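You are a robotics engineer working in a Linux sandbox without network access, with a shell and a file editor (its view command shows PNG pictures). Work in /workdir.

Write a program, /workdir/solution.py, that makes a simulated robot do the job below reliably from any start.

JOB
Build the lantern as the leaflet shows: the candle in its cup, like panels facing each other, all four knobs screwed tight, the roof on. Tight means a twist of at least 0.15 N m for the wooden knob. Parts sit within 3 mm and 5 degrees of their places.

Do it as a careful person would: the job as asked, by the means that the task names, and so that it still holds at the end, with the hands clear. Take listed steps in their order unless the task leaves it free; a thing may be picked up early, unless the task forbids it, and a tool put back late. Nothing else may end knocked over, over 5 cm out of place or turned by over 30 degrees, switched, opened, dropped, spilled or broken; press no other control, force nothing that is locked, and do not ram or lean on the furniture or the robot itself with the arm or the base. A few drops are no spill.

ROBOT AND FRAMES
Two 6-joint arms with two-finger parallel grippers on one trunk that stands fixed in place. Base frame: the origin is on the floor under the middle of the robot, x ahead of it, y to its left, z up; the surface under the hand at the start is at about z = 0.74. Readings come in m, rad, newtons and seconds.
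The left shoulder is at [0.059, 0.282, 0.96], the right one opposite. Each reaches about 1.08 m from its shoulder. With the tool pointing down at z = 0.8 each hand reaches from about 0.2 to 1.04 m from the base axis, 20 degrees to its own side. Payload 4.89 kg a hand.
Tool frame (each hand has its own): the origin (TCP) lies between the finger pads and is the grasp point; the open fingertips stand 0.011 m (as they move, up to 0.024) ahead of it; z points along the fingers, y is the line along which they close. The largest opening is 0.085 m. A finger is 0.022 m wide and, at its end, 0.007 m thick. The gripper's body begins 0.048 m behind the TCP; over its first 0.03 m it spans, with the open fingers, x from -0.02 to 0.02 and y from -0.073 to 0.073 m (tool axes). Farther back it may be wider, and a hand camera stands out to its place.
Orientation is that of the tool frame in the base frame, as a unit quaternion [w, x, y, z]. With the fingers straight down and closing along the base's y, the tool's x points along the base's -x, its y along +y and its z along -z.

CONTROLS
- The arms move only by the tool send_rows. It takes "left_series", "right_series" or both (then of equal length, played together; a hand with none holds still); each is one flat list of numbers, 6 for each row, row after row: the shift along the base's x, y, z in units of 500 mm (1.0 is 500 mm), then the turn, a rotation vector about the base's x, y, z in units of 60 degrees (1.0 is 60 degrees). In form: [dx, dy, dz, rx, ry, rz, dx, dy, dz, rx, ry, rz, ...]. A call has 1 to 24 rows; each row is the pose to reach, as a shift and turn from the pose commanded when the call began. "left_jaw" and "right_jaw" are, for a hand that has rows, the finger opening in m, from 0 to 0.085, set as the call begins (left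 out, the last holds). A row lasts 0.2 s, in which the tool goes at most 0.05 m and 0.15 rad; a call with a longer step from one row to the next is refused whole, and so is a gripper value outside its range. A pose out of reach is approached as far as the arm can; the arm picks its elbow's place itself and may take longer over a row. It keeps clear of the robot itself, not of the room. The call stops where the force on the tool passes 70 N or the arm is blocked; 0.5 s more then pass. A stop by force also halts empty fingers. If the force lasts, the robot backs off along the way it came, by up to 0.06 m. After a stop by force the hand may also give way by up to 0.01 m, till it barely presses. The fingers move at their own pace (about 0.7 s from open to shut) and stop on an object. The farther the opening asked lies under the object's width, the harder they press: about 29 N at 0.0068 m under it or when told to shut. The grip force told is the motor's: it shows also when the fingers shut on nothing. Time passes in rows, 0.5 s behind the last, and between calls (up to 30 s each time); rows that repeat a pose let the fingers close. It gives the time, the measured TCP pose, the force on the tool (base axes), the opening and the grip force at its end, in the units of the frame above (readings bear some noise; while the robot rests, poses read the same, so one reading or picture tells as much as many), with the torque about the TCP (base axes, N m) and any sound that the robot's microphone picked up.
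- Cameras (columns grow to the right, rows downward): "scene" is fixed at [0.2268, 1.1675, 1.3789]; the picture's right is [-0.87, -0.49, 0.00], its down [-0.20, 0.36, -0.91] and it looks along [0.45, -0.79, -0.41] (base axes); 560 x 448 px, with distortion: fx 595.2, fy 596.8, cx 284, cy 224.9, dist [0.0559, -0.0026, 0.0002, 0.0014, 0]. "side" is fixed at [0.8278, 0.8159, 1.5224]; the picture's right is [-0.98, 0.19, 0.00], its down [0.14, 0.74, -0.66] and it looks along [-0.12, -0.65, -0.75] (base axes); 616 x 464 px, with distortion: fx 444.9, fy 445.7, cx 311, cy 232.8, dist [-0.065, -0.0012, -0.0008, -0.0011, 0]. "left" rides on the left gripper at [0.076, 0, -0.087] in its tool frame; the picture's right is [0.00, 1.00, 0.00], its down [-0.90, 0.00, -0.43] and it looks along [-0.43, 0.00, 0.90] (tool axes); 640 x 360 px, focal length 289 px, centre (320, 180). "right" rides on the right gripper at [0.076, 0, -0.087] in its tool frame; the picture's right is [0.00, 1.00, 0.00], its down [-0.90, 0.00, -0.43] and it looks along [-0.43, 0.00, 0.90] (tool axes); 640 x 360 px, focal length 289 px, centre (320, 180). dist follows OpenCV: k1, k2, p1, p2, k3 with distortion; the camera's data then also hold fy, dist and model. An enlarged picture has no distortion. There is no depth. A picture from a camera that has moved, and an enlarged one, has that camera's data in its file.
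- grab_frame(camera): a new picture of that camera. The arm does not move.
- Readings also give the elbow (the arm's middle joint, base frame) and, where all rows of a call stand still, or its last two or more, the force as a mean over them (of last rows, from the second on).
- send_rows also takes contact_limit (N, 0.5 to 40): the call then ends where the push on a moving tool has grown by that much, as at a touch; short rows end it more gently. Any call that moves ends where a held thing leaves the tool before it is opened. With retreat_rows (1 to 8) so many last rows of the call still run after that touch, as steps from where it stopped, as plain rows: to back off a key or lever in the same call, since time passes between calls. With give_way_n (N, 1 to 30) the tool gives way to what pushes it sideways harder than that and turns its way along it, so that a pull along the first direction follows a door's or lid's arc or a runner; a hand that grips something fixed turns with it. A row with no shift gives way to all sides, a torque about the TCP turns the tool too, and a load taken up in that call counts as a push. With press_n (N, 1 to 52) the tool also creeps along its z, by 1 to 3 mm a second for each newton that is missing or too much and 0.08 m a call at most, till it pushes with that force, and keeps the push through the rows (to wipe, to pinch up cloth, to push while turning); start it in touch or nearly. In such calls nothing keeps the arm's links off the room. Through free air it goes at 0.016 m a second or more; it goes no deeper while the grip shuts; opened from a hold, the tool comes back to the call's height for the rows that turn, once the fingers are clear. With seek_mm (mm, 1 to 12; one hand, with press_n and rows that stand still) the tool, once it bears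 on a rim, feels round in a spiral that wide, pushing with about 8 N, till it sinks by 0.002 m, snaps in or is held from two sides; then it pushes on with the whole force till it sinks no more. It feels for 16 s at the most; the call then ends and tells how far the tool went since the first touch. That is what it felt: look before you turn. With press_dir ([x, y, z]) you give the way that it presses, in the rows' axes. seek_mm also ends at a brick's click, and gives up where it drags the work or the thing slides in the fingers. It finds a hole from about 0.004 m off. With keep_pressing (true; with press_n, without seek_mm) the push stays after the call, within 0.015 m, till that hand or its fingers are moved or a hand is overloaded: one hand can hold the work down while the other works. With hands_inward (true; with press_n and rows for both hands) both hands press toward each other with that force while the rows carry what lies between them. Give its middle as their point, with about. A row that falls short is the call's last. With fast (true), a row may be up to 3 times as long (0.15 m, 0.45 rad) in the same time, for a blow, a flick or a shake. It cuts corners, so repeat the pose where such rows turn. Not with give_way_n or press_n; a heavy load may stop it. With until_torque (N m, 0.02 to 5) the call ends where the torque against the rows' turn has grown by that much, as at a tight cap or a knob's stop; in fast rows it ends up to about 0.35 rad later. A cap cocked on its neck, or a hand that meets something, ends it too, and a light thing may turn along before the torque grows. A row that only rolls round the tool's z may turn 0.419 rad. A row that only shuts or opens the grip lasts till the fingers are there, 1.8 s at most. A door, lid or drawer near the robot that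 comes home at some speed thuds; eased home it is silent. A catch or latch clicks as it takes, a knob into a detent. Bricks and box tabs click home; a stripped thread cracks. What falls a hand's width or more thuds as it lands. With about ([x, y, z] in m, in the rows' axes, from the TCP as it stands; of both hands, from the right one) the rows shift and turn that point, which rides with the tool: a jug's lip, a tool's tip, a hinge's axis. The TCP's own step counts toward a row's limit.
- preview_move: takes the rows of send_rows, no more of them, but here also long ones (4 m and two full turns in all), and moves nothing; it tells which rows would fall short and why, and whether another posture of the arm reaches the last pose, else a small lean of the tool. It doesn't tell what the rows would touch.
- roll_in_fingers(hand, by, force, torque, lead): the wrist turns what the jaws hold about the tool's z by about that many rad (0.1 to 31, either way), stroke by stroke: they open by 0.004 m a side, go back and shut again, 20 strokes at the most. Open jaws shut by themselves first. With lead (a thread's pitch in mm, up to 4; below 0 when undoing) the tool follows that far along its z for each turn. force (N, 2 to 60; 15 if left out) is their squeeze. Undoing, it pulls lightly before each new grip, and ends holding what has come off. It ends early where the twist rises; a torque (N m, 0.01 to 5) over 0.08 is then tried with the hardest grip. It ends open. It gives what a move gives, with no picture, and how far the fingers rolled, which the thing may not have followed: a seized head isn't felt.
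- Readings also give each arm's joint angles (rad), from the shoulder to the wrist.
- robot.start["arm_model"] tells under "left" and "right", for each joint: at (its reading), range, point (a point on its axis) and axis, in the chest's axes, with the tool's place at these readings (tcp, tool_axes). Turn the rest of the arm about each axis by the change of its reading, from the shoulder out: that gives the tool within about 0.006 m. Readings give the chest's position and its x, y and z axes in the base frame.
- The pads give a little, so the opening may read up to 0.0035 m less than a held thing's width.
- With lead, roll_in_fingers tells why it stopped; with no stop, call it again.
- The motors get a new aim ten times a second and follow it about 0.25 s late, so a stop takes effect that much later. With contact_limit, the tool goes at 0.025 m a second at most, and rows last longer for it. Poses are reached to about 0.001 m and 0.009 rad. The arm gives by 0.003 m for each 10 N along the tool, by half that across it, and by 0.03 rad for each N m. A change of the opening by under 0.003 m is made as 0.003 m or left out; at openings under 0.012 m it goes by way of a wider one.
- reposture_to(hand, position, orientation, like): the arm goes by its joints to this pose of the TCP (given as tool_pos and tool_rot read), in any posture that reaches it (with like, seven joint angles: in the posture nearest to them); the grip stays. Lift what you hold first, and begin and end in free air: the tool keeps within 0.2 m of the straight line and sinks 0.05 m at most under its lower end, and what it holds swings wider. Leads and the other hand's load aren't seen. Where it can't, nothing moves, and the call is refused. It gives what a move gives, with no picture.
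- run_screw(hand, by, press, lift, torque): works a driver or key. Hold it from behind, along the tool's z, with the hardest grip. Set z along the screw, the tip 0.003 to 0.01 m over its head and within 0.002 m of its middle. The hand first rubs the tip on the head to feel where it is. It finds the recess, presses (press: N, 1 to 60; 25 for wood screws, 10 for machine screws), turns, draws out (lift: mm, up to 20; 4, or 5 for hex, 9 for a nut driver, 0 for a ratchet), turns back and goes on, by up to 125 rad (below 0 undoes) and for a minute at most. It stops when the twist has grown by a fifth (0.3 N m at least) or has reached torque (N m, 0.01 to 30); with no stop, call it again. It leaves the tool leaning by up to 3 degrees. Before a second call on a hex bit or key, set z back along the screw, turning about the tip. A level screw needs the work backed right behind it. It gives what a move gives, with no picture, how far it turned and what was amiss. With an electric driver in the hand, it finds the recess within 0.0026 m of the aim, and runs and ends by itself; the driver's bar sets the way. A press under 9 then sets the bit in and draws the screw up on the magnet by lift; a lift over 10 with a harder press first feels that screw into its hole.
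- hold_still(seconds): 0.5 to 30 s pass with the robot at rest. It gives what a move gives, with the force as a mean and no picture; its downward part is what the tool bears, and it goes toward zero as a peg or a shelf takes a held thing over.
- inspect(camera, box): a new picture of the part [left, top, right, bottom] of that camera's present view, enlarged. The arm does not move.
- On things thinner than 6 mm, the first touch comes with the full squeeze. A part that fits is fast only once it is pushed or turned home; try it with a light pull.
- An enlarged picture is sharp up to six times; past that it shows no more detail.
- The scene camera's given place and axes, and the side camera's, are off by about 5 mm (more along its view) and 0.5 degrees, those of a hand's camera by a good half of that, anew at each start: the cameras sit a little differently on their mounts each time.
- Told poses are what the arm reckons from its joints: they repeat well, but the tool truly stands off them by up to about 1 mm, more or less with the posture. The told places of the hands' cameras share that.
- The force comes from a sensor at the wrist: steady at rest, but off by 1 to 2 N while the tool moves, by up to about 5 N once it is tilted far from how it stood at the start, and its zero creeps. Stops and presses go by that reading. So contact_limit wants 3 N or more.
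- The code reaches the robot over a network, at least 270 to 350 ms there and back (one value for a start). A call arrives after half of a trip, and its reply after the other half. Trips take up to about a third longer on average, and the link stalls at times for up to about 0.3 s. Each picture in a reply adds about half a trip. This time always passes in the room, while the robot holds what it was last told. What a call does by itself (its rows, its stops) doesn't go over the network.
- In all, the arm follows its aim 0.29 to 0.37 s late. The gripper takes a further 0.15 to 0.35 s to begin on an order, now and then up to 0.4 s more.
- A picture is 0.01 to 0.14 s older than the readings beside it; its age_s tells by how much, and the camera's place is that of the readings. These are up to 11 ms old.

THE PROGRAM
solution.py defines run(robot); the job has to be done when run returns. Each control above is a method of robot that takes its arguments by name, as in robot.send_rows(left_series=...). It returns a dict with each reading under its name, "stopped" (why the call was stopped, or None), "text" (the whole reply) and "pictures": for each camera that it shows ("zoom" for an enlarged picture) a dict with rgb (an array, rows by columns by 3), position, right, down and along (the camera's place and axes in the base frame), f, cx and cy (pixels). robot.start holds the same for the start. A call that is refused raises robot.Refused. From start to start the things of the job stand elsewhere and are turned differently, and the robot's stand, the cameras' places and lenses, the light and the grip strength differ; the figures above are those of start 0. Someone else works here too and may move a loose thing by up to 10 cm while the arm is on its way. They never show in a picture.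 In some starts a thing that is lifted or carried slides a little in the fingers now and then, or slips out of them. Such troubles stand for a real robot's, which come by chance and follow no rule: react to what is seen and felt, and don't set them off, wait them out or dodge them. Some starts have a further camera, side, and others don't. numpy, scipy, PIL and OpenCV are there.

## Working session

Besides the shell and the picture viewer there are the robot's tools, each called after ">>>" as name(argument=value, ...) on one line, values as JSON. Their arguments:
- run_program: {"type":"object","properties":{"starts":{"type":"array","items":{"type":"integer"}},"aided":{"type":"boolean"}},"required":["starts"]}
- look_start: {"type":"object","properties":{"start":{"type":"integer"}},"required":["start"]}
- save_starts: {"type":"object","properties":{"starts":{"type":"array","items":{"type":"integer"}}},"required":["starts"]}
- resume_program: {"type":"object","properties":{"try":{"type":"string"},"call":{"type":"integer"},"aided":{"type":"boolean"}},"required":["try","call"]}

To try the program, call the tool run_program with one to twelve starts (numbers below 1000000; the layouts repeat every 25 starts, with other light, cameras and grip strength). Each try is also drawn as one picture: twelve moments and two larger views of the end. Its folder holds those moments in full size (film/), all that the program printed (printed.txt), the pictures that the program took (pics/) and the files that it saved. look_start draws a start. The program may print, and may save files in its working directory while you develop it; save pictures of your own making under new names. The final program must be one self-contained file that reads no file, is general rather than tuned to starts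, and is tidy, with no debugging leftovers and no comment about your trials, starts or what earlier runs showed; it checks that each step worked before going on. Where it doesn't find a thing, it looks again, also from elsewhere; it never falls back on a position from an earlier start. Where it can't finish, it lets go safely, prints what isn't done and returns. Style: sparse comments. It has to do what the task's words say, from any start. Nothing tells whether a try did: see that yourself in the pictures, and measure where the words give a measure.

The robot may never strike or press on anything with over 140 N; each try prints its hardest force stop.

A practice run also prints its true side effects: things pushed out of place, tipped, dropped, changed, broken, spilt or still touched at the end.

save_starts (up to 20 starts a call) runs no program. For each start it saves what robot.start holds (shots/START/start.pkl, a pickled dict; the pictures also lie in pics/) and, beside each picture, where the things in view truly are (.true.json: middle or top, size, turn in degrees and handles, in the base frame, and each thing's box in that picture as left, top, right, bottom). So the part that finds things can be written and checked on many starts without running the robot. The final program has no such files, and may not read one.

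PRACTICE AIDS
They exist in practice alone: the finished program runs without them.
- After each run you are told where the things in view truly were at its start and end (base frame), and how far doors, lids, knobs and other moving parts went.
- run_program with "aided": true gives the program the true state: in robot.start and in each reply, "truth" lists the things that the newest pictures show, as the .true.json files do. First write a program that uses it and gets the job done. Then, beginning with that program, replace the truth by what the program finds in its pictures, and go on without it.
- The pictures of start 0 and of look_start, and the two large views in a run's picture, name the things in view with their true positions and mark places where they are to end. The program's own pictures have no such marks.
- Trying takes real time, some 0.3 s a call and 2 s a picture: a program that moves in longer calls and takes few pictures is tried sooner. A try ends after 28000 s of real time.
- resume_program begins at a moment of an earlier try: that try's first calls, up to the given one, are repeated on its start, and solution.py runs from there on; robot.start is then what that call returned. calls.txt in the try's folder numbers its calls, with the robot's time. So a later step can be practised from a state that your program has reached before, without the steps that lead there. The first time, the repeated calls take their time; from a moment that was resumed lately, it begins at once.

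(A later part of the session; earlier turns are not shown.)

```bash
cd /workdir; cat src/f_plan.py
```

```text
# ---------------------------------------------------------------- the table and the ways across it

CRUISE = TABLE + 0.17
ARM_RADIUS = 0.062
LIFT = 0.025
ROD_CIRCLE = norm(RODS[0]) * MM
TRAILER = ROD_CIRCLE + 0.08 * np.sqrt(2)


class Thing:
    """Something on the table, in the form that it is seen and held by. Once built in, seat is its pose on the base."""

    def __init__(self, form, T, spread=RESTING):
        self.kind, self.form, self.pose, self.spread = form.role, form, T, spread
        self.seat, self.tight, self.moves = None, False, 0

    @property
    def shape(self):
        return self.form.shape

    @property
    def fallen(self):
        return lean(self.pose) > 45 * DEG

    def lookalikes(self):
        """Other poses in which it would look much the same from afar, each with the swing that is left open."""
        middle = self.shape.middle
        if self.kind is KNOB:
            place = shift(*apply(self.pose, middle)[:2], lowest(self.shape, self.pose))
            return [(place @ rest, period / 2) for rest, period in KNOB.upright + KNOB.tipped]
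        return [(spun(self.pose, middle, np.pi * self.pose[:3, 1]), 2 * DEG)] * (self.form is FLAT[ARCHED])


Transfer = collections.namedtuple("Transfer", "hand thing grasp opening target hover cost")


def tilt_cost(T):
    """Nothing for a tool that points down; infinite where it leans too far or its jaws don't close level."""
    tilt = np.arccos((-T[..., 2, 2]).clip(-1, 1))
    return np.where((tilt < 70 * DEG) & (np.abs(T[..., 2, 1]) < 0.2), 1.5 * tilt ** 2 + 0.3 * tilt, np.inf)


def awkwardness(hand, T, opening, rise):
    """The cost of having the tool at these poses and raising it; infinite where it would touch the table."""
    costs = tilt_cost(T) + np.maximum(hand.strain(T), hand.strain(raised(T, rise)))
    finite = np.isfinite(costs)
    heights = (T[finite][:, 2, :3] @ gripper(round(opening / MM)).vertices.T).min(1) + T[finite][:, 2, 3]
    costs[finite] += np.where(heights < TABLE + 1.2 * MM, np.inf, 0)
    return costs


def rim_points(vertices):
    """Points round the shadow of a convex body on the table."""
    corners = vertices[ConvexHull(vertices[:, :2]).vertices, :2]
    corners = corners[::1 + len(corners) // 13]
    return np.vstack([np.linspace(a, b, 1 + int(norm(b - a) / 0.01), endpoint=False) for a, b in loop(corners)])


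def heading_vector(angle):
    return np.stack([np.cos(angle), np.sin(angle)], -1)


def drawn(states, rod, bearing, distance):
    """Where the base (x, y, heading) gets when one rod is raised and led off at a bearing: the far corner trails."""
    facing = states[..., 2] + (rod + 0.5) * np.pi / 2
    swing = bearing - 2 * np.arctan(np.tan(bearing / 2) * np.exp(-distance / TRAILER))
    middle = (states[..., :2] + ROD_CIRCLE * (heading_vector(facing) - heading_vector(facing + swing))
              + distance[..., None] * heading_vector(facing + bearing))
    return np.concatenate([middle, (states[..., 2] + swing)[..., None]], -1)


class Scene:
    def __init__(self):
        self.things = []
        self.corners = None

    def all(self, *kinds):
        return [thing for thing in self.things if thing.kind in kinds]

    def loose(self, *kinds):
        return [thing for thing in self.all(*kinds) if thing.seat is None]

    def built(self, *kinds):
        return [thing for thing in self.all(*kinds) if thing.seat is not None]

    def lacks(self, kind):
        return kind.count - len(self.all(kind))

    def has_room_for(self, thing):
        """Whether a thing can be there beside the others; parts may sit in the rack and in the lantern."""
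        hosts = self.all(LEAFLET) + self.all(RACK) * (thing.kind in PANELS)
        if thing.spread is PERCHED:
            hosts += [part for part in self.all(BASE) + self.built(CUP, POST, FRAME) if part.kind is not thing.kind]
        return all(gap(thing.shape, thing.pose, *body) > -4 * MM for body in self.bodies(*hosts))

    @property
    def base(self):
        return self.all(BASE)[0]

    def put(self, thing, T):
        thing.pose = T
        for part in self.things:
            if thing.kind is BASE and part.seat is not None:
                part.pose = T @ part.seat

    def seat(self, thing, seat, seen):
        """Counts a part as built in; a knob keeps the turn that it was seen with."""
        thing.seat = seat @ rot_z(heading(inv(self.base.pose @ seat) @ seen) * (thing.kind is KNOB))
        thing.pose = self.base.pose @ thing.seat

    def bodies(self, *without):
        return [(thing.shape, thing.pose) for thing in self.things if thing not in without]

    def clearance(self, hand, T, opening, bodies, load=None):
        """The room round the arm at tool pose T, and round its load (a shape and its grip)."""
        shape = gripper(round(max(opening, 0) / MM))
        if lowest(shape, T) < TABLE + 1.2 * MM:
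            return -1.0
        points = hand.forward(hand.joints(T))[1]
        points = points[points[:, 2] < TABLE + 0.22 + ARM_RADIUS]
        least = min([lowest(load[0], T @ load[1]) - TABLE if load else 1, 0.03, *(points[:, 2] - TABLE - ARM_RADIUS)])
        for body in bodies:
            least = min(least, gap(shape, T, *body))
            if load:
                least = min(least, gap(load[0], T @ load[1], *body))
            if len(points):
                least = min(least, body[0].distance(apply(inv(body[1]), points)).min() - ARM_RADIUS)
        return least

    def room_along(self, hand, poses, opening, bodies, load=None, needed=0.0):
        if not np.isfinite(hand.strain(np.array(poses))).all():
            return -1.0
        least = 1.0
        for T in poses:
            least = min(least, self.clearance(hand, T, opening, bodies, load))
            if least < needed:
                break
        return least

    def room_at(self, spots, bodies, berth=0.0):
        """How far these places on the table are from its edge and from the bodies, tall ones given a berth."""
        room = np.minimum(spots[..., :2] - self.corners[0], self.corners[1] - spots[..., :2]).min(-1)
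        for shape, T in bodies:
            room = np.minimum(room, outside(footprint(shape, T), spots) - berth * (highest(shape, T) - TABLE))
        return room

    def detour(self, hand, sweep, bodies, load):
        """The sweep, bent so that its load passes over bare table rather than over other things."""
        middles = np.array([apply(T @ load[1], load[0].middle) for T in sweep])
        a, b, t = middles[0], middles[-1], np.linspace(0, 1, len(sweep))[:, None]
        bows = grid(0.32, 0.08)[:, None]
        ways = (a + (b - a) * t * t * (3 - 2 * t) + 3 * t * (1 - t) * ((1 - t) * bows[:, None] + t * bows)).reshape(-1, len(t), 3)
        size = norm(load[0].vertices[:, :2]).max() + 0.04
        reach = norm(CELLS[..., :2] - hand.shoulder[:2]) - max(0.85, *norm(middles[:, :2] - hand.shoulder[:2]))
        toll = 1 + 10 * (1 - self.room_at(CELLS, bodies) / size).clip(0, 1.5) + 500 * reach.clip(0)
        tolls = ndimage.map_coordinates(toll, np.moveaxis(ways[..., :2] - CELLS[0, 0, :2], -1, 0) / CELL, order=0, cval=50)
        way = ways[(norm(np.diff(ways, axis=1)) * (tolls[:, 1:] + tolls[:, :-1])).sum(1).argmin()]
        return [shift(*(place - middle)[:2]) @ T for place, middle, T in zip(way, middles, sweep)]

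    def route(self, hand, start, goal, opening, bodies, load=None, tries=40, careful=False):
        """Poses that lead up, over everything and down to the goal, or None; a careful route is slow and may detour."""
        ends = min(self.clearance(hand, T, opening, bodies, load) for T in (start, goal))
        needed = min(0.012, 0.6 * ends) if ends > 0 else ends - MM
        shapes = [(gripper(round(max(opening, 0) / MM)), np.eye(4))] + [load] * bool(load)
        rises = [max(0, CRUISE - min(lowest(shape, T @ grip) for shape, grip in shapes)) for T in (start, goal)]
        direct = norm(goal[:3, 3] - start[:3, 3]) < 0.05
        dice = np.random.default_rng(0)
        for attempt in range(tries):
            noise = dice.normal(size=(2, 6)) * [0.025, 0.025, 0.01, 0.2, 0.2, 0.2] * (attempt > 3)
            first, last = (hand.pulled_in(moved(raised(T, rise + 0.025 * (attempt % 4)), twist))
                           for T, rise, twist in zip((start, goal), (0, 0) if direct and not attempt else rises, noise))
            if not np.isfinite(hand.strain(np.array([first, last]))).all():
                continue
            sweeps = [hand.sweep(first, last)]
            if careful and len(sweeps[0]) > 2 and attempt < 4:
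                sweeps.insert(0, self.detour(hand, subdivided([first] + sweeps[0], 0.013, 0.05), bodies, load))
            for sweep in sweeps:
                poses = line(start, first) + sweep + line(last, goal)
                fine = subdivided([start] + poses, 0.015, 0.06)
                if self.room_along(hand, fine, opening, bodies, load, needed) >= needed:
                    return fine if careful else poses
        return None

    def standoff(self, hand, thing, grasp):
        """Where the hand waits over a thing, with the fingers clear of it."""
        T = thing.pose @ grasp
        return hand.pulled_in(raised(T, min(0.075, highest(thing.shape, thing.pose) - T[2, 3] + 0.05)))

    def room_to_take(self, hand, thing, grasp):
        """The least room on the way down to a thing and up with it, and the opening to come with."""
        T, others = thing.pose @ grasp, self.bodies(thing)
        room = self.room_along(hand, [T, raised(T, LIFT)], thing.form.width, others, needed=MM)
        if room < MM:
            return room, 0.0
        way = line(self.standoff(hand, thing, grasp), T, 0.012)[::-1]
        options = []
        for spare in (0.016, 0.009):
            opening = thing.form.width + spare
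            own = min(gap(gripper(round(opening / MM)), P, thing.shape, thing.pose) for P in way)
            options.append((min(room, self.room_along(hand, way, opening, others, needed=MM), 3 * own - 4 * MM,
                                0.6 * spare), opening))
        return max(options)

    def room_to_leave(self, hand, thing, grasp, target, hover):
        T = target @ grasp
        way = [T] + line(T, raised(T, hover), 0.015)
        return self.room_along(hand, way, thing.form.width + 0.008, self.bodies(thing), needed=0.7 * MM)

    def plan(self, hands, thing, targets, hover, upright=False, surcharge=None, patience=400):
        """The best way for one hand to take a thing straight to one of the target poses, or None."""
        kind, options = thing.form, []
        for hand in hands:
            picks = thing.pose @ kind.grasps
            costs = kind.costs + awkwardness(hand, picks, kind.width, LIFT)
            costs += 0.03 * np.abs(hand.joints(picks)[:, 5] - hand.joints(hand.pose)[5])
            usable = np.flatnonzero(np.isfinite(costs))
            places = np.array(targets)[:, None] @ kind.grasps[usable]
            total = costs[usable] + awkwardness(hand, places, kind.width, hover) + 0.03 * np.abs(hand.joints(places)[..., 5])
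            total[upright & (places[..., 2, 2] > -0.999)] = np.inf
            options += [(total[t, g], hand, usable[g], t) for t, g in zip(*np.nonzero(np.isfinite(total)))]
        best = None
        taking = functools.cache(lambda hand, g: self.room_to_take(hand, thing, kind.grasps[g]))
        for cost, hand, g, t in sorted(options, key=lambda option: option[0]):
            if patience < 0 or (best and cost > best.cost - 0.1):
                break
            room, opening = taking(hand, g)
            if room < MM:
                continue
            patience -= 1 + 5 * bool(best)
            grasp, target = kind.grasps[g], targets[t]
            cost += 0.6 * max(0, 1 - room / 0.009)
            if (best and cost > best.cost) or self.room_to_leave(hand, thing, grasp, target, hover) < 0.7 * MM:
                continue
            patience -= 10
            if self.route(hand, raised(thing.pose @ grasp, LIFT), raised(target @ grasp, hover), kind.width,
                          self.bodies(thing), (thing.shape, inv(grasp)), tries=10):
                best = Transfer(hand, thing, grasp, opening, target, hover, cost)
        return best

    def free_spots(self, thing, rest, hands, keep_out=()):
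        """Roomy places on the table within easy reach of one of the hands, the handiest first."""
        size = norm(apply(rest, thing.shape.vertices)[:, :2]).max()
        spots = CELLS[::5, ::5].reshape(-1, 3)
        room = self.room_at(spots, self.bodies(thing) + list(keep_out), 0.2)
        reach = np.min([norm(spots[:, :2] - hand.shoulder[:2]) for hand in hands], axis=0)
        wanted = size + (0.1 if thing.fallen else 0.04)
        costs = norm(spots - thing.pose[:3, 3]) + 3 * (reach - 0.8).clip(0) + 6 * (wanted - room).clip(0)
        chosen = []
        for spot in spots[[k for k in np.argsort(costs) if room[k] > size + 0.005 and reach[k] < 0.89]]:
            if all(norm(spot - other) > 0.05 for other in chosen):
                chosen.append(spot)
        return chosen[:14]

    def stretch(self, hands, states):
        """How hard it is to build on a base at these states (x, y, heading)."""
        rods = states[..., None, :2] + ROD_CIRCLE * heading_vector(states[..., 2:] + np.arange(0.5, 4) * np.pi / 2)
        rack = self.all(RACK)[0].pose[:3, 3]
        near, far = (norm(rods - hand.shoulder[:2]).max(-1) for hand in sorted(hands, key=lambda h: norm(h.shoulder - rack)))
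        overhang = self.corners[0][0] + 0.02 - rods[..., 0].min(-1)
        return sum((excess.clip(0) / 0.015) ** 2 for excess in (near - 0.86, far - 0.875, overhang))

    def base_ways(self, hands):
        """Ways for the base to where both hands can work on it, the best first, by a beam search over straight pulls.

        Each is a list of pulls (a rod and the base's states) and the things that are in its way."""
        here = np.r_[self.base.pose[:2, 3], heading(self.base.pose)]
        things = [t for t in self.things if t.seat is None and t.kind not in (BASE, *PANELS)]
        rims = [np.vstack([rim_points(apply(t.pose, solid)) for solid in t.shape.solids]) for t in things]
        points, firsts = np.vstack(rims).astype(np.float32), np.cumsum([0] + [len(rim) for rim in rims[:-1]])
        fixed = np.array([t.kind in (RACK, LEAFLET) for t in things])

        def rooms(states):
            states = states.astype(np.float32)
            x, y = np.moveaxis(points - states[..., None, :2], -1, 0)
            c, s = np.cos(states[..., 2:]), np.sin(states[..., 2:])
            return np.minimum.reduceat(np.maximum(np.abs(c * x + s * y), np.abs(c * y - s * x)), firsts, -1) - 0.08

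        def crowding(room):
            return 0.5 * (1 - room / 0.035).clip(0, 1).sum(-1)

        needed = np.minimum(np.where(fixed, 0.009, 0.014), rooms(here) - 1.5 * MM)
        rod, bearing, distance = np.meshgrid(range(4), np.arange(-90, 91, 15) * DEG, np.arange(1, 7) * 0.015, indexing="ij")
        beam = [(0.0, here, [], np.zeros(len(things), bool))]
        ways = [(self.stretch(hands, here) + crowding(rooms(here)), [], beam[0][3])]
        for _ in range(6):
            options = []
            for spent, state, pulls, moved_aside in beam:
                states = drawn(state, rod, bearing, distance)
                room = rooms(states)
                hit = np.logical_or.accumulate(room < needed, axis=2) | moved_aside
                held_at = state[:2] + ROD_CIRCLE * heading_vector(state[2] + (rod + 0.5) * np.pi / 2)
                reach = np.min([norm(held_at - hand.shoulder[:2]) for hand in hands], axis=0)
                costs = (spent + 0.3 + distance * (2 + np.abs(bearing)) + 12 * (reach - 0.88).clip(0)
                         + 99 * (states[..., 0] < self.corners[0][0] + 0.06))
                stretch, toll = self.stretch(hands, states), hit @ np.where(fixed, 99, 1)
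                finals = costs + toll + stretch + crowding(np.where(hit, 1, room))
                promise = costs + toll + 0.15 * np.sqrt(stretch)
                for k in {*np.argsort(promise, axis=None)[:40], finals.argmin()}:
                    k = np.unravel_index(k, promise.shape)
                    way = pulls + [(k[0], np.vstack([state, states[k[:2]][:k[2] + 1]]))]
                    options.append((promise[k], costs[k], states[k], way, hit[k]))
                    ways.append((finals[k], way, hit[k]))
            cells = {}
            for _, *node in sorted(options, key=lambda option: option[0]):
                cells.setdefault((*np.round(node[1] / [0.012, 0.012, 0.12]), *node[3]), node)
            beam = list(cells.values())[:90]
        return [(pulls, [t for t, in_way in zip(things, hit) if in_way])
                for cost, pulls, hit in sorted(ways, key=lambda way: way[0]) if cost < 99]

    def plan_base(self, hands):
        """The next pull on the base as hand, grasp and poses, then the whole way and what is in it; None if it stays."""
        tried = set()
        for pulls, blockers in self.base_ways(hands):
            if not pulls or len(tried) > 40:
                return None
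            poses = [np.array([shift(x, y, self.base.pose[2, 3]) @ rot_z(a) for x, y, a in states]) for _, states in pulls]
            if pulls[0][1].tobytes() not in tried:
                tried.add(pulls[0][1].tobytes())
                carrier = self.base_carrier(hands, pulls[0][0], poses[0], self.bodies(self.base, *blockers))
                if carrier:
                    return *carrier, poses[0], np.vstack(poses), blockers
        return None

    def base_carrier(self, hands, rod, poses, bodies):
        own = norm(BASE.grasps[:, :2, 3] - RODS[rod] * MM) < 0.03
        options = []
        for hand in hands:
            tools = poses[:, None] @ BASE.grasps[own]
            costs = BASE.costs[own] + (hand.strain(tools) + 2 * tilt_cost(tools)).max(0)
            costs[np.abs(np.diff(hand.joints(tools)[..., 5], axis=0)).max(0) > 1] = np.inf
            options += [(cost, hand, grasp) for cost, grasp in zip(costs, BASE.grasps[own]) if cost < 3]
        for _, hand, grasp in sorted(options, key=lambda option: option[0])[:30]:
            if (self.room_to_take(hand, self.base, grasp)[0] > 3 * MM
                    and self.room_along(hand, list(poses @ grasp), 0.016, bodies) > 8 * MM):
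                return hand, grasp
        return None
```

```bash
cd /workdir; cat src/b_parts.py; cat src/e_arm.py
```

```text
# ---------------------------------------------------------------- the gripper and the kit

MOUNT = shift(0.0763, 0, -0.0872) @ rot_y(-25.48 * DEG) @ rot_z(np.pi / 2)


def fingertip(opening):
    """How far the fingertips stand ahead of the tool's origin."""
    return np.sqrt(0.0572 ** 2 - (opening / 2 - 0.005) ** 2) - 0.0327


def finger_solids(opening_mm):
    y, tip = opening_mm / 2, fingertip(opening_mm * MM) / MM
    knuckle = 62 + 8 * (opening_mm / 85) ** 0.5
    finger = [box((-11, 11), (y, y + 7), (tip - 37.5, tip)),
              box((-8, 8), (y + 7, y + 13.5), (tip - 40, tip - 6)),
              np.vstack([box((-14, 14), (y + 3, y + 14), (tip - 39,)), box((-18, 18), (y + 2, y + 34), (tip - 48,)),
                         box((-20, 20), (6, knuckle), (-62 - y / 2, -78 - y / 3))])]
    return finger + [v * [1, -1, 1] for v in finger]


@functools.cache
def fingers(opening_mm):
    return Shape(finger_solids(opening_mm))


@functools.cache
def gripper(opening_mm):
    """Fingers, palm, wrist and camera in the tool frame."""
    palm = np.vstack([box((-20, 20), (-20, 20), (-48,)), box((-20, 20), (-42, 42), (-75, -100))])
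    wrist = np.vstack([ring(39, -99, 12), ring(41, -300, 12)])
    camera = np.vstack([box((64, 99), (-13, 13), (-82, -115)), box((36,), (-6, 6), (-115, -128))])
    return Shape(finger_solids(opening_mm) + [palm, wrist, camera, box((-56, -30), (-15, 15), (-82, -121))])


def make_pads():
    """The edges of the wide open finger pads that the hand's own camera sees."""
    a = np.linspace(0, np.pi / 2, 4)
    corner = np.c_[6.4 + 4.55 * np.cos(a), 0 * a, 5.45 + 4.55 * np.sin(a)]
    rim = np.vstack([(10.95, 0, -27.5), corner, corner[::-1] * [-1, 1, 1], (-10.95, 0, -14)])
    edges = []
    for side in (1, -1):
        face, inner, outer = (rim + [0, side * y, 0] for y in (42.92, 44.64, 49.72))
        edges += loop(face)[4:9] + [inner[:2], outer[:2], (inner[0], outer[0]), (inner[2], outer[2])]
    return Shape([box((-20, 20), (-20, 20), (-200, -160))], edges, spacing=1.2)


PADS = make_pads()

RODS = square(108.2, 0)[:, :2]
BOARD, ROD_TOP, RACK_DEPTH = 26.0, 150.0, 18.0
CANDLE_HEIGHT, POST_LENGTH, PANEL_HEIGHT, FRAME_HEIGHT = 59.2, 110.0, 105.0, 12.0


def make_base():
    solids = [box((-80, 80), (-80, 80), (0, 2)), box((-78.2, 78.2), (-78.2, 78.2), (2, BOARD))]
    edges = facets(square(156.4, 2), square(156.4, BOARD)) + loop(square(159.4, 0)) + loop(ring(26.8, BOARD))
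    cones = []
    for at in RODS:
        solids.append(np.vstack([ring(2.6, BOARD, 12, at), ring(2.6, ROD_TOP, 12, at)]))
        edges += loop(square(25.2, BOARD, at)) + loop(ring(2.3, ROD_TOP, 12, at)) + loop(ring(2.95, 143, 12, at))
        cones += [(*at, 2.6, BOARD, 2.6, 143), (*at, 2.95, 143, 2.95, 149)]
    return Shape(solids, edges, cones, spacing=4)


def make_cup():
    edges = loop(ring(26, 0)) + loop(ring(26, 18)) + loop(ring(23.2, 18))
    return Shape([np.vstack([ring(26, 0), ring(26, 18)])], edges, [(0, 0, 26, 0, 26, 18)], period=0)


def make_candle():
    foot, top = ring(21, 0), ring(20, CANDLE_HEIGHT)
    solids = [np.vstack([foot, ring(21, 58), top]), np.vstack([ring(3, 59, 8), ring(1, 76, 8)])]
    return Shape(solids, loop(foot) + loop(top), [(0, 0, 21, 0, 21, 58), (0, 0, 3.5, 66, 0.8, 76)], period=0)


def make_post():
    section = np.vstack(quarters([(12, -3.6, 0), (7, -3.6, 0), (7, 3.6, 0), (12, 3.6, 0), (12, 12, 0)]))
    solids = [box((-7, 7), (-7, 7), (0, POST_LENGTH))] + quarters(box((3.6, 12), (3.6, 12), (0, POST_LENGTH)))
    bores = loop(ring(3.67, 0, 16)) + loop(ring(3.67, POST_LENGTH, 16))
    return Shape(solids, facets(section, section + [0, 0, POST_LENGTH]) + bores, spacing=2.5)


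def make_panel():
    half = np.array([(44.2, 0, 0), (46.5, 0, 2.3), (46.5, 0, PANEL_HEIGHT - 2.3), (44.2, 0, PANEL_HEIGHT)])
    layers = [np.vstack([half, half[::-1] * [-1, 1, 1]]) + [0, y, 0] for y in np.linspace(-3, 3, 9)]
    across = [edge for a, b in zip(layers[1:-2], layers[2:-1]) for edge in zip(a, b)]
    return Shape([np.vstack(layers[::8])], loop(layers[0]) + loop(layers[8]) + across, spacing=7, period=180)


def make_flat_panel(windows):
    """A panel as it shows when it lies on its face: its border, and the outlines of its windows."""
    plain = make_panel()
    border = [box(xs, (-3, 3), (0, PANEL_HEIGHT)) for xs in ((-46.5, -30), (30, 46.5))]
    border += [box((-30, 30), (-3, 3), zs) for zs in ((0, 12), (93, PANEL_HEIGHT))]
    edges = [(a, b) for window in windows for side in (1, -1)
             for a, b in loop(np.array([(side * x, 3, z) for x, z in window])) if a[0] or b[0]]
    shape = Shape(border, edges, spacing=5, period=180)
    outer = np.abs(plain.tangents[:, 1]) < 0.5
    shape.points = np.vstack([shape.points, plain.points[outer]])
    shape.tangents = np.vstack([shape.tangents, plain.tangents[outer]])
    return shape


def make_frame():
    edges = facets(square(150, 0), square(150, FRAME_HEIGHT)) + facets(square(66, 0), square(66, FRAME_HEIGHT))
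    edges += sum((loop(ring(3.65, FRAME_HEIGHT, 12, at)) for at in RODS), [])
    return Shape(quarters(box((33, 75), (-75, 75), (0, FRAME_HEIGHT))), edges, spacing=4)


def make_knob():
    rings = [ring(r, z, 8) for r, z in ((9.2, 0), (13.55, 4.4), (13.55, 19), (7, 26))]
    return Shape([np.vstack(rings)], facets(*rings) + loop(ring(3.3, 0, 24)), spacing=2, period=45)


def make_roof():
    rings = [square(76, 7), square(76, 11), square(22, 37)]
    finial = np.vstack([ring(11, 45), ring(11, 59), ring(7, 62)])
    return Shape([np.vstack(rings), finial, box((-32, 32), (-32, 32), (0, 7))], facets(*rings) + loop(ring(11, 45)),
                 [(0, 0, 11, 45, 11, 57), (0, 0, 6, 37, 6, 45)])


def make_rack():
    rings = [box((-84.5,), (-56, 56), (z,)).tolist() + box((84.5,), (56, -56), (z,)).tolist() for z in (0, 24)]
    rings = np.array(rings)
    return Shape([np.vstack(rings), box((-107, 107), (-12, 12), (0, 6))], facets(*rings), spacing=4, period=180)


def make_leaflet():
    sheet = np.array([(-74, -210, 0), (-74, 210, 0), (74, 210, 257), (74, -210, 257)])
    return Shape([np.vstack([sheet, sheet[2:] * [1, 1, 0]])], loop(sheet), spacing=8, period=360)


class Kind:
    """A sort of thing. Its colour is given against the table's; its sites are poses whose y the jaws close along.

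    The hand's camera has to stay sight (mm) away from its axis to tell how it is held. Tipped are the ways in which it
    may lie, the first with its top toward the robot. A kind with a role is another form of that kind."""

    def __init__(self, name, shape, colour, count=1, width=0.0, sites=(), bites=(), sight=0.0, tipped=(), role=None):
        self.name, self.shape, self.colour, self.count, self.width = name, shape, colour, count, width * MM
        self.role = role or self
        self.turns = np.array([rot_z(a) for a in np.arange(0, 6.28, shape.period or 15 * DEG)])
        self.upright = [(np.eye(4), shape.period)] * (role is None)
        self.tipped = [(self.resting(T), shape.period if T[2, 2] < -0.9 else 2 * np.pi) for T in tipped]
        grasps, costs = [], []
        for turn, (rank, site), flip, tilt, (shallow, bite) in itertools.product(
                self.turns, enumerate(sites), (0, np.pi), np.arange(48) * 7.5 * DEG, enumerate(bites)):
            grasp = turn @ site @ rot_y(tilt) @ rot_z(flip) @ shift(z=bite * MM - fingertip(self.width))
            if norm((grasp @ MOUNT)[:2, 3]) >= sight * MM:
                grasps.append(grasp)
                costs.append(0.1 * rank + 0.3 * shallow)
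        single = np.unique(np.round(grasps, 4) + 0.0, axis=0, return_index=True)[1]
        self.grasps, self.costs = np.array(grasps)[single], np.array(costs)[single]

    def resting(self, T):
        x, y, _ = apply(T, self.shape.middle)
        return shift(-x, -y, -lowest(self.shape, T)) @ T


def site(x=0.0, y=0.0, z=0.0):
    return shift(x * MM, y * MM, z * MM)


ON_SIDE = rot_y(-np.pi / 2)
LEAFLET = Kind("leaflet", make_leaflet(), (0.0, -0.13, -0.02))
RACK = Kind("rack", make_rack(), None)
BASE = Kind("base", make_base(), (-0.79, 0.17, -0.04), 1, 5.3,
            [site(*RODS[0], 128) @ rot_z(turn * DEG) for turn in (45, 75, 15, 135, 105, -15)], [18])
CUP = Kind("cup", make_cup(), (-0.35, -0.2, -0.03), 1, 52, [site(z=10)], [4.5, 2, -0.5])
CANDLE = Kind("candle", make_candle(), (0.04, 0.03, 0.01), 1, 42, [site(z=42)], [13, 6], tipped=[ON_SIDE])
POST = Kind("post", make_post(), (-0.19, -0.07, -0.02), 4, 24, [site(z=94)], [14, 7, 3], tipped=[ON_SIDE])
PANELS = [Kind(name, make_panel(), colour, 2, 6, [site(x, 0, 96) for x in (0, 18, -18)], [12, 6], 70)
          for name, colour in (("arched panel", (-1.1, -0.1, -0.03)), ("crossed panel", (-0.68, -0.03, 0.12)))]
ARCHED, CROSSED = PANELS
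ARCHES = [[(3, 12), (30, 12), (30, 45), (3, 45)], [(3, 51), (30, 51), (25, 67.5), (15, 82), (3, 91)]]
CROSS = [[(30, 19), (30, 86), (5.3, 52.5)], [(24.7, 93), (0, 59.5), (0, 93)], [(24.7, 12), (0, 45.5), (0, 12)]]
FLAT = {kind: Kind(kind.name, make_flat_panel(windows), colour, 2, 16.5, [site(38.25, 0, z) @ rot_z(np.pi / 2)],
                   [1.5, -2, -5.5, -8.5], tipped=[ON_SIDE @ rot_z(-np.pi / 2)], role=kind)
        for kind, windows, colour, z in ((ARCHED, ARCHES, (-0.8, -0.15, -0.03), 29),
                                         (CROSSED, CROSS, (-0.3, -0.09, 0.13), 52.5))}
FRAME = Kind("top frame", make_frame(), (-0.65, 0.2, -0.04), 1, 42, [site(x, 54, 6) for x in (0, 10, -10)],
             [4.4, 3, 1.5, 0, -1.5])
KNOB = Kind("knob", make_knob(), (-0.06, 0.2, 0.03), 4, 25,
            [site(z=12) @ rot_x(turn * DEG) for turn in (0, 90, 22, -22, 68, -68, 45, -45)] + [site(z=12) @ rot_z(22 * DEG)],
            [8.5, 5, 2], tipped=[ON_SIDE, rot_y(np.pi)])
ROOF = Kind("roof", make_roof(), (-0.2, -0.17, -0.03), 1, 22,
            [site(z=54) @ rot_z(turn * DEG) for turn in (0, 15, -15, 30, -30, 45)], [11, 7, 4])
SLOTS = [site(x, 0, 6) @ rot_z(np.pi / 2) for x in (-63, -21, 21, 63)]
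FULL_RACK = Kind("rack", joined([(RACK.shape, np.eye(4))] + [(ARCHED.shape, slot) for slot in SLOTS], 180), None)


# ---------------------------------------------------------------- the arms

SHOULDER = np.array([0.06, 0.42, 0.96])
UPPER_ARM, FOREARM, SIDESTEP, WRIST, TOOL = 0.425, 0.392, 0.134, 0.1, 0.2418
DOWN = rot_y(np.pi)
ROW_UNITS = np.array([0.5] * 3 + [60 * DEG] * 3)
WIDE_OPEN = 0.085
TURN_STEP = 0.5 * DEG


class Trouble(Exception):
    """Things are not as they were thought to be."""


class Arm:
    """The geometry of one arm, with the elbow up."""

    def __init__(self, name):
        self.name = name
        self.side = 1 if name == "left" else -1
        self.mirror = np.array([1, self.side, 1])
        self.shoulder = SHOULDER * self.mirror

    def joints(self, T):
        x, z, position = (T[..., :3, k] * self.mirror for k in (0, 2, 3))
        wrist = position - TOOL * z - SHOULDER
        swing = np.arctan2(wrist[..., 1], wrist[..., 0]) + np.arcsin(SIDESTEP / norm(wrist[..., :2]).clip(SIDESTEP))
        ahead = np.stack([np.cos(swing), np.sin(swing), 0 * swing], -1)
        across = np.cross(UP, ahead)
        link = np.cross(z, across)
        link /= norm(link).clip(1e-9)[..., None]
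        out, up = dot(wrist - WRIST * link, ahead), (wrist - WRIST * link)[..., 2]
        elbow = np.arccos(((out ** 2 + up ** 2 - UPPER_ARM ** 2 - FOREARM ** 2) / (2 * UPPER_ARM * FOREARM)).clip(-1, 1))
        lift = np.arctan2(out, up) - np.arctan2(FOREARM * np.sin(elbow), UPPER_ARM + FOREARM * np.cos(elbow))
        return np.stack([swing, lift, elbow, np.arctan2(-link[..., 2], dot(link, ahead)),
                         np.arccos(-dot(z, across).clip(-1, 1)),
                         np.arctan2(-dot(x, np.cross(link, z)), -dot(x, link))], -1)

    def forward(self, joints):
        """The tool's pose, and points along the forearm and wrist."""
        swing, lift, elbow, pitch, bend, roll = joints
        ahead = np.array([np.cos(swing), np.sin(swing), 0])
        across = np.cross(UP, ahead)
        link = np.cos(pitch) * ahead - np.sin(pitch) * UP
        z = np.sin(bend) * np.cross(across, link) - np.cos(bend) * across
        x = -np.cos(roll) * link - np.sin(roll) * np.cross(link, z)
        steps = [SHOULDER + UPPER_ARM * (np.sin(lift) * ahead + np.cos(lift) * UP)]
        steps += [FOREARM / 8 * (np.sin(lift + elbow) * ahead + np.cos(lift + elbow) * UP)] * 8
        steps += [-SIDESTEP / 3 * across] * 3 + [WRIST / 2 * link] * 2
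        points = np.cumsum(steps, axis=0) * self.mirror
        x, z = x * self.mirror, z * self.mirror
        T = np.eye(4)
        T[:3] = np.c_[x, np.cross(z, x), z, points[-1] + TOOL * z]
        return T, points

    def strain(self, T):
        """0 where a pose is easy, about 1 at the end of a joint's range, infinite beyond."""
        _, _, elbow, _, bend, roll = np.moveaxis(self.joints(T), -1, 0)
        strain = ((35 - elbow / DEG).clip(0) / 24) ** 2 + ((np.abs(roll) - 2.0).clip(0) / 1.2) ** 2
        return np.where((elbow > 10 * DEG) & (np.abs(roll) < 2.97) & (np.sin(bend) > 0.35), strain, np.inf)

    def pulled_in(self, T):
        """The pose, drawn toward the shoulder as far as it takes to reach it."""
        inward = (self.shoulder - T[:3, 3]) * [1, 1, 0]
        options = np.array([shift(*(k * 4 * MM * inward / norm(inward))) @ T for k in range(60)])
        return options[np.argmax(self.joints(options)[:, 2] > 14 * DEG)]

    def sweep(self, A, B):
        """Poses on the way from A (left out) to B, with the joints turning evenly."""
        a, b = self.joints(A), self.joints(B)
        count = int(max(norm(B[:3, 3] - A[:3, 3]) / 0.04, np.abs(b - a).max() / 0.12)) + 1
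        while True:
            poses = [self.forward(a + (b - a) * k / count)[0] for k in range(count + 1)]
            if max(norm(offset(P, Q).reshape(2, 3) / [[0.042], [0.125]]).max() for P, Q in zip(poses, poses[1:])) <= 1:
                return poses[1:]
            count += 1 + count // 8


class Hand(Arm):
    """An arm with its gripper and camera; grip is the held thing's pose in the tool frame."""

    def __init__(self, robot, name):
        super().__init__(name)
        self.robot = robot
        self.mount = MOUNT.copy()
        self.held = self.grip = None
        self.note(robot.start)

    def note(self, reply):
        w, x, y, z = reply[f"{self.name}_tool_rot"]
        self.pose = pose(reply[f"{self.name}_tool_pos"], Rotation.from_quat([x, y, z, w]).as_rotvec())
        self.opening = reply[f"{self.name}_grip_width"]
        self.force = np.array(reply[f"{self.name}_force"])
        self.torque = np.array(reply[f"{self.name}_ft_torque"])
        self.stopped = reply["stopped"]
        if self.held and self.opening < self.held.form.width - min(5 * MM, 0.7 * self.held.form.width):
            lost, self.held = self.held, None
            lost.pose = self.pose @ self.grip
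            raise Trouble(f"the {lost.kind.name} slipped out of the fingers")
        return reply

    def follow(self, poses, jaw=None, **options):
        """Moves through the poses; tells whether it got to the end without a stop."""
        if jaw is not None:
            options[f"{self.name}_jaw"] = float(np.clip(jaw, 0, WIDE_OPEN))
        for k in range(0, len(poses), 22):
            rows = np.ravel([offset(self.pose, T) / ROW_UNITS for T in poses[k:k + 22]])
            self.note(self.robot.send_rows(**{f"{self.name}_series": rows.tolist()}, **options))
            dbg(self, 'rows', len(poses[k:k + 22]), options, poses[k:k + 22][-1])  # dbg
            if self.stopped:
                return False
        return True

    def move(self, poses, **options):
        if not self.follow(poses, **options):
            raise Trouble(f"the {self.name} hand was stopped ({self.stopped})")

    def snapped(self, T):
        """The arm only takes whole millimetre steps along the tool's axes: the nearest such place to T's."""
        return self.pose @ shift(*np.round(apply(inv(self.pose), T[:3, 3]) / MM) * MM)

    def creep(self, position, step=MM, limit=6):
        """Shifts the tool straight to a position in whole steps; tells whether it got there untouched."""
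        poses = [self.snapped(T) for T in line(shift(*self.pose[:3, 3]), shift(*position), 1.01 * step)]
        return self.follow(poses, contact_limit=limit)

    def square_up(self, goal):
        """Turns the tool as in goal, in the whole steps that the arm takes."""
        for _ in range(2):
            turn = np.round(offset(np.eye(4), inv(self.pose) @ goal)[3:] / TURN_STEP * 0.9) * TURN_STEP
            if turn.any():
                level = self.pose @ pose(turn=turn)
                self.move(line(self.pose, level, turn=0.04) + [level])

    def set_jaw(self, opening):
        self.follow([self.pose], jaw=opening)

    def view(self, picture):
        return View(picture, self.mount, self.opening)

    def look(self):
        view = self.view(self.robot.grab_frame(camera=self.name)["pictures"][self.name])
        self.pose = view.tool
        return view

    def enlarge(self, box):
        return self.view(self.robot.inspect(camera=self.name, box=[int(v) for v in box])["pictures"]["zoom"])

    def close_up(self, wide, points):
        """An enlarged picture of these points, from where the wide view was just taken."""
        pixels = wide.project(points).clip(0, wide.size)
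        middle, half = (pixels.max(0) + pixels.min(0)) / 2, np.ptp(pixels, axis=0) / 2 + 8
        half = wide.size * np.clip((half / wide.size).max(), 1 / 10, 1 / 2)
        middle = middle.clip(half, wide.size - half)
        return self.enlarge([*(middle - half), *(middle + half)])

    def calibrate(self):
        """Finds the camera's true place from its view of the open fingers; tells whether that worked."""
        group = fit_pads([self.enlarge(box) for box in ((50, 205, 290, 340), (350, 205, 590, 340))])
        dbg('calibrate', self.name, group[0][0].quality)  # dbg
        if group[0][0].quality > 0.65:
            calibrate(self.mount, [group])
        return group[0][0].quality > 0.65
```

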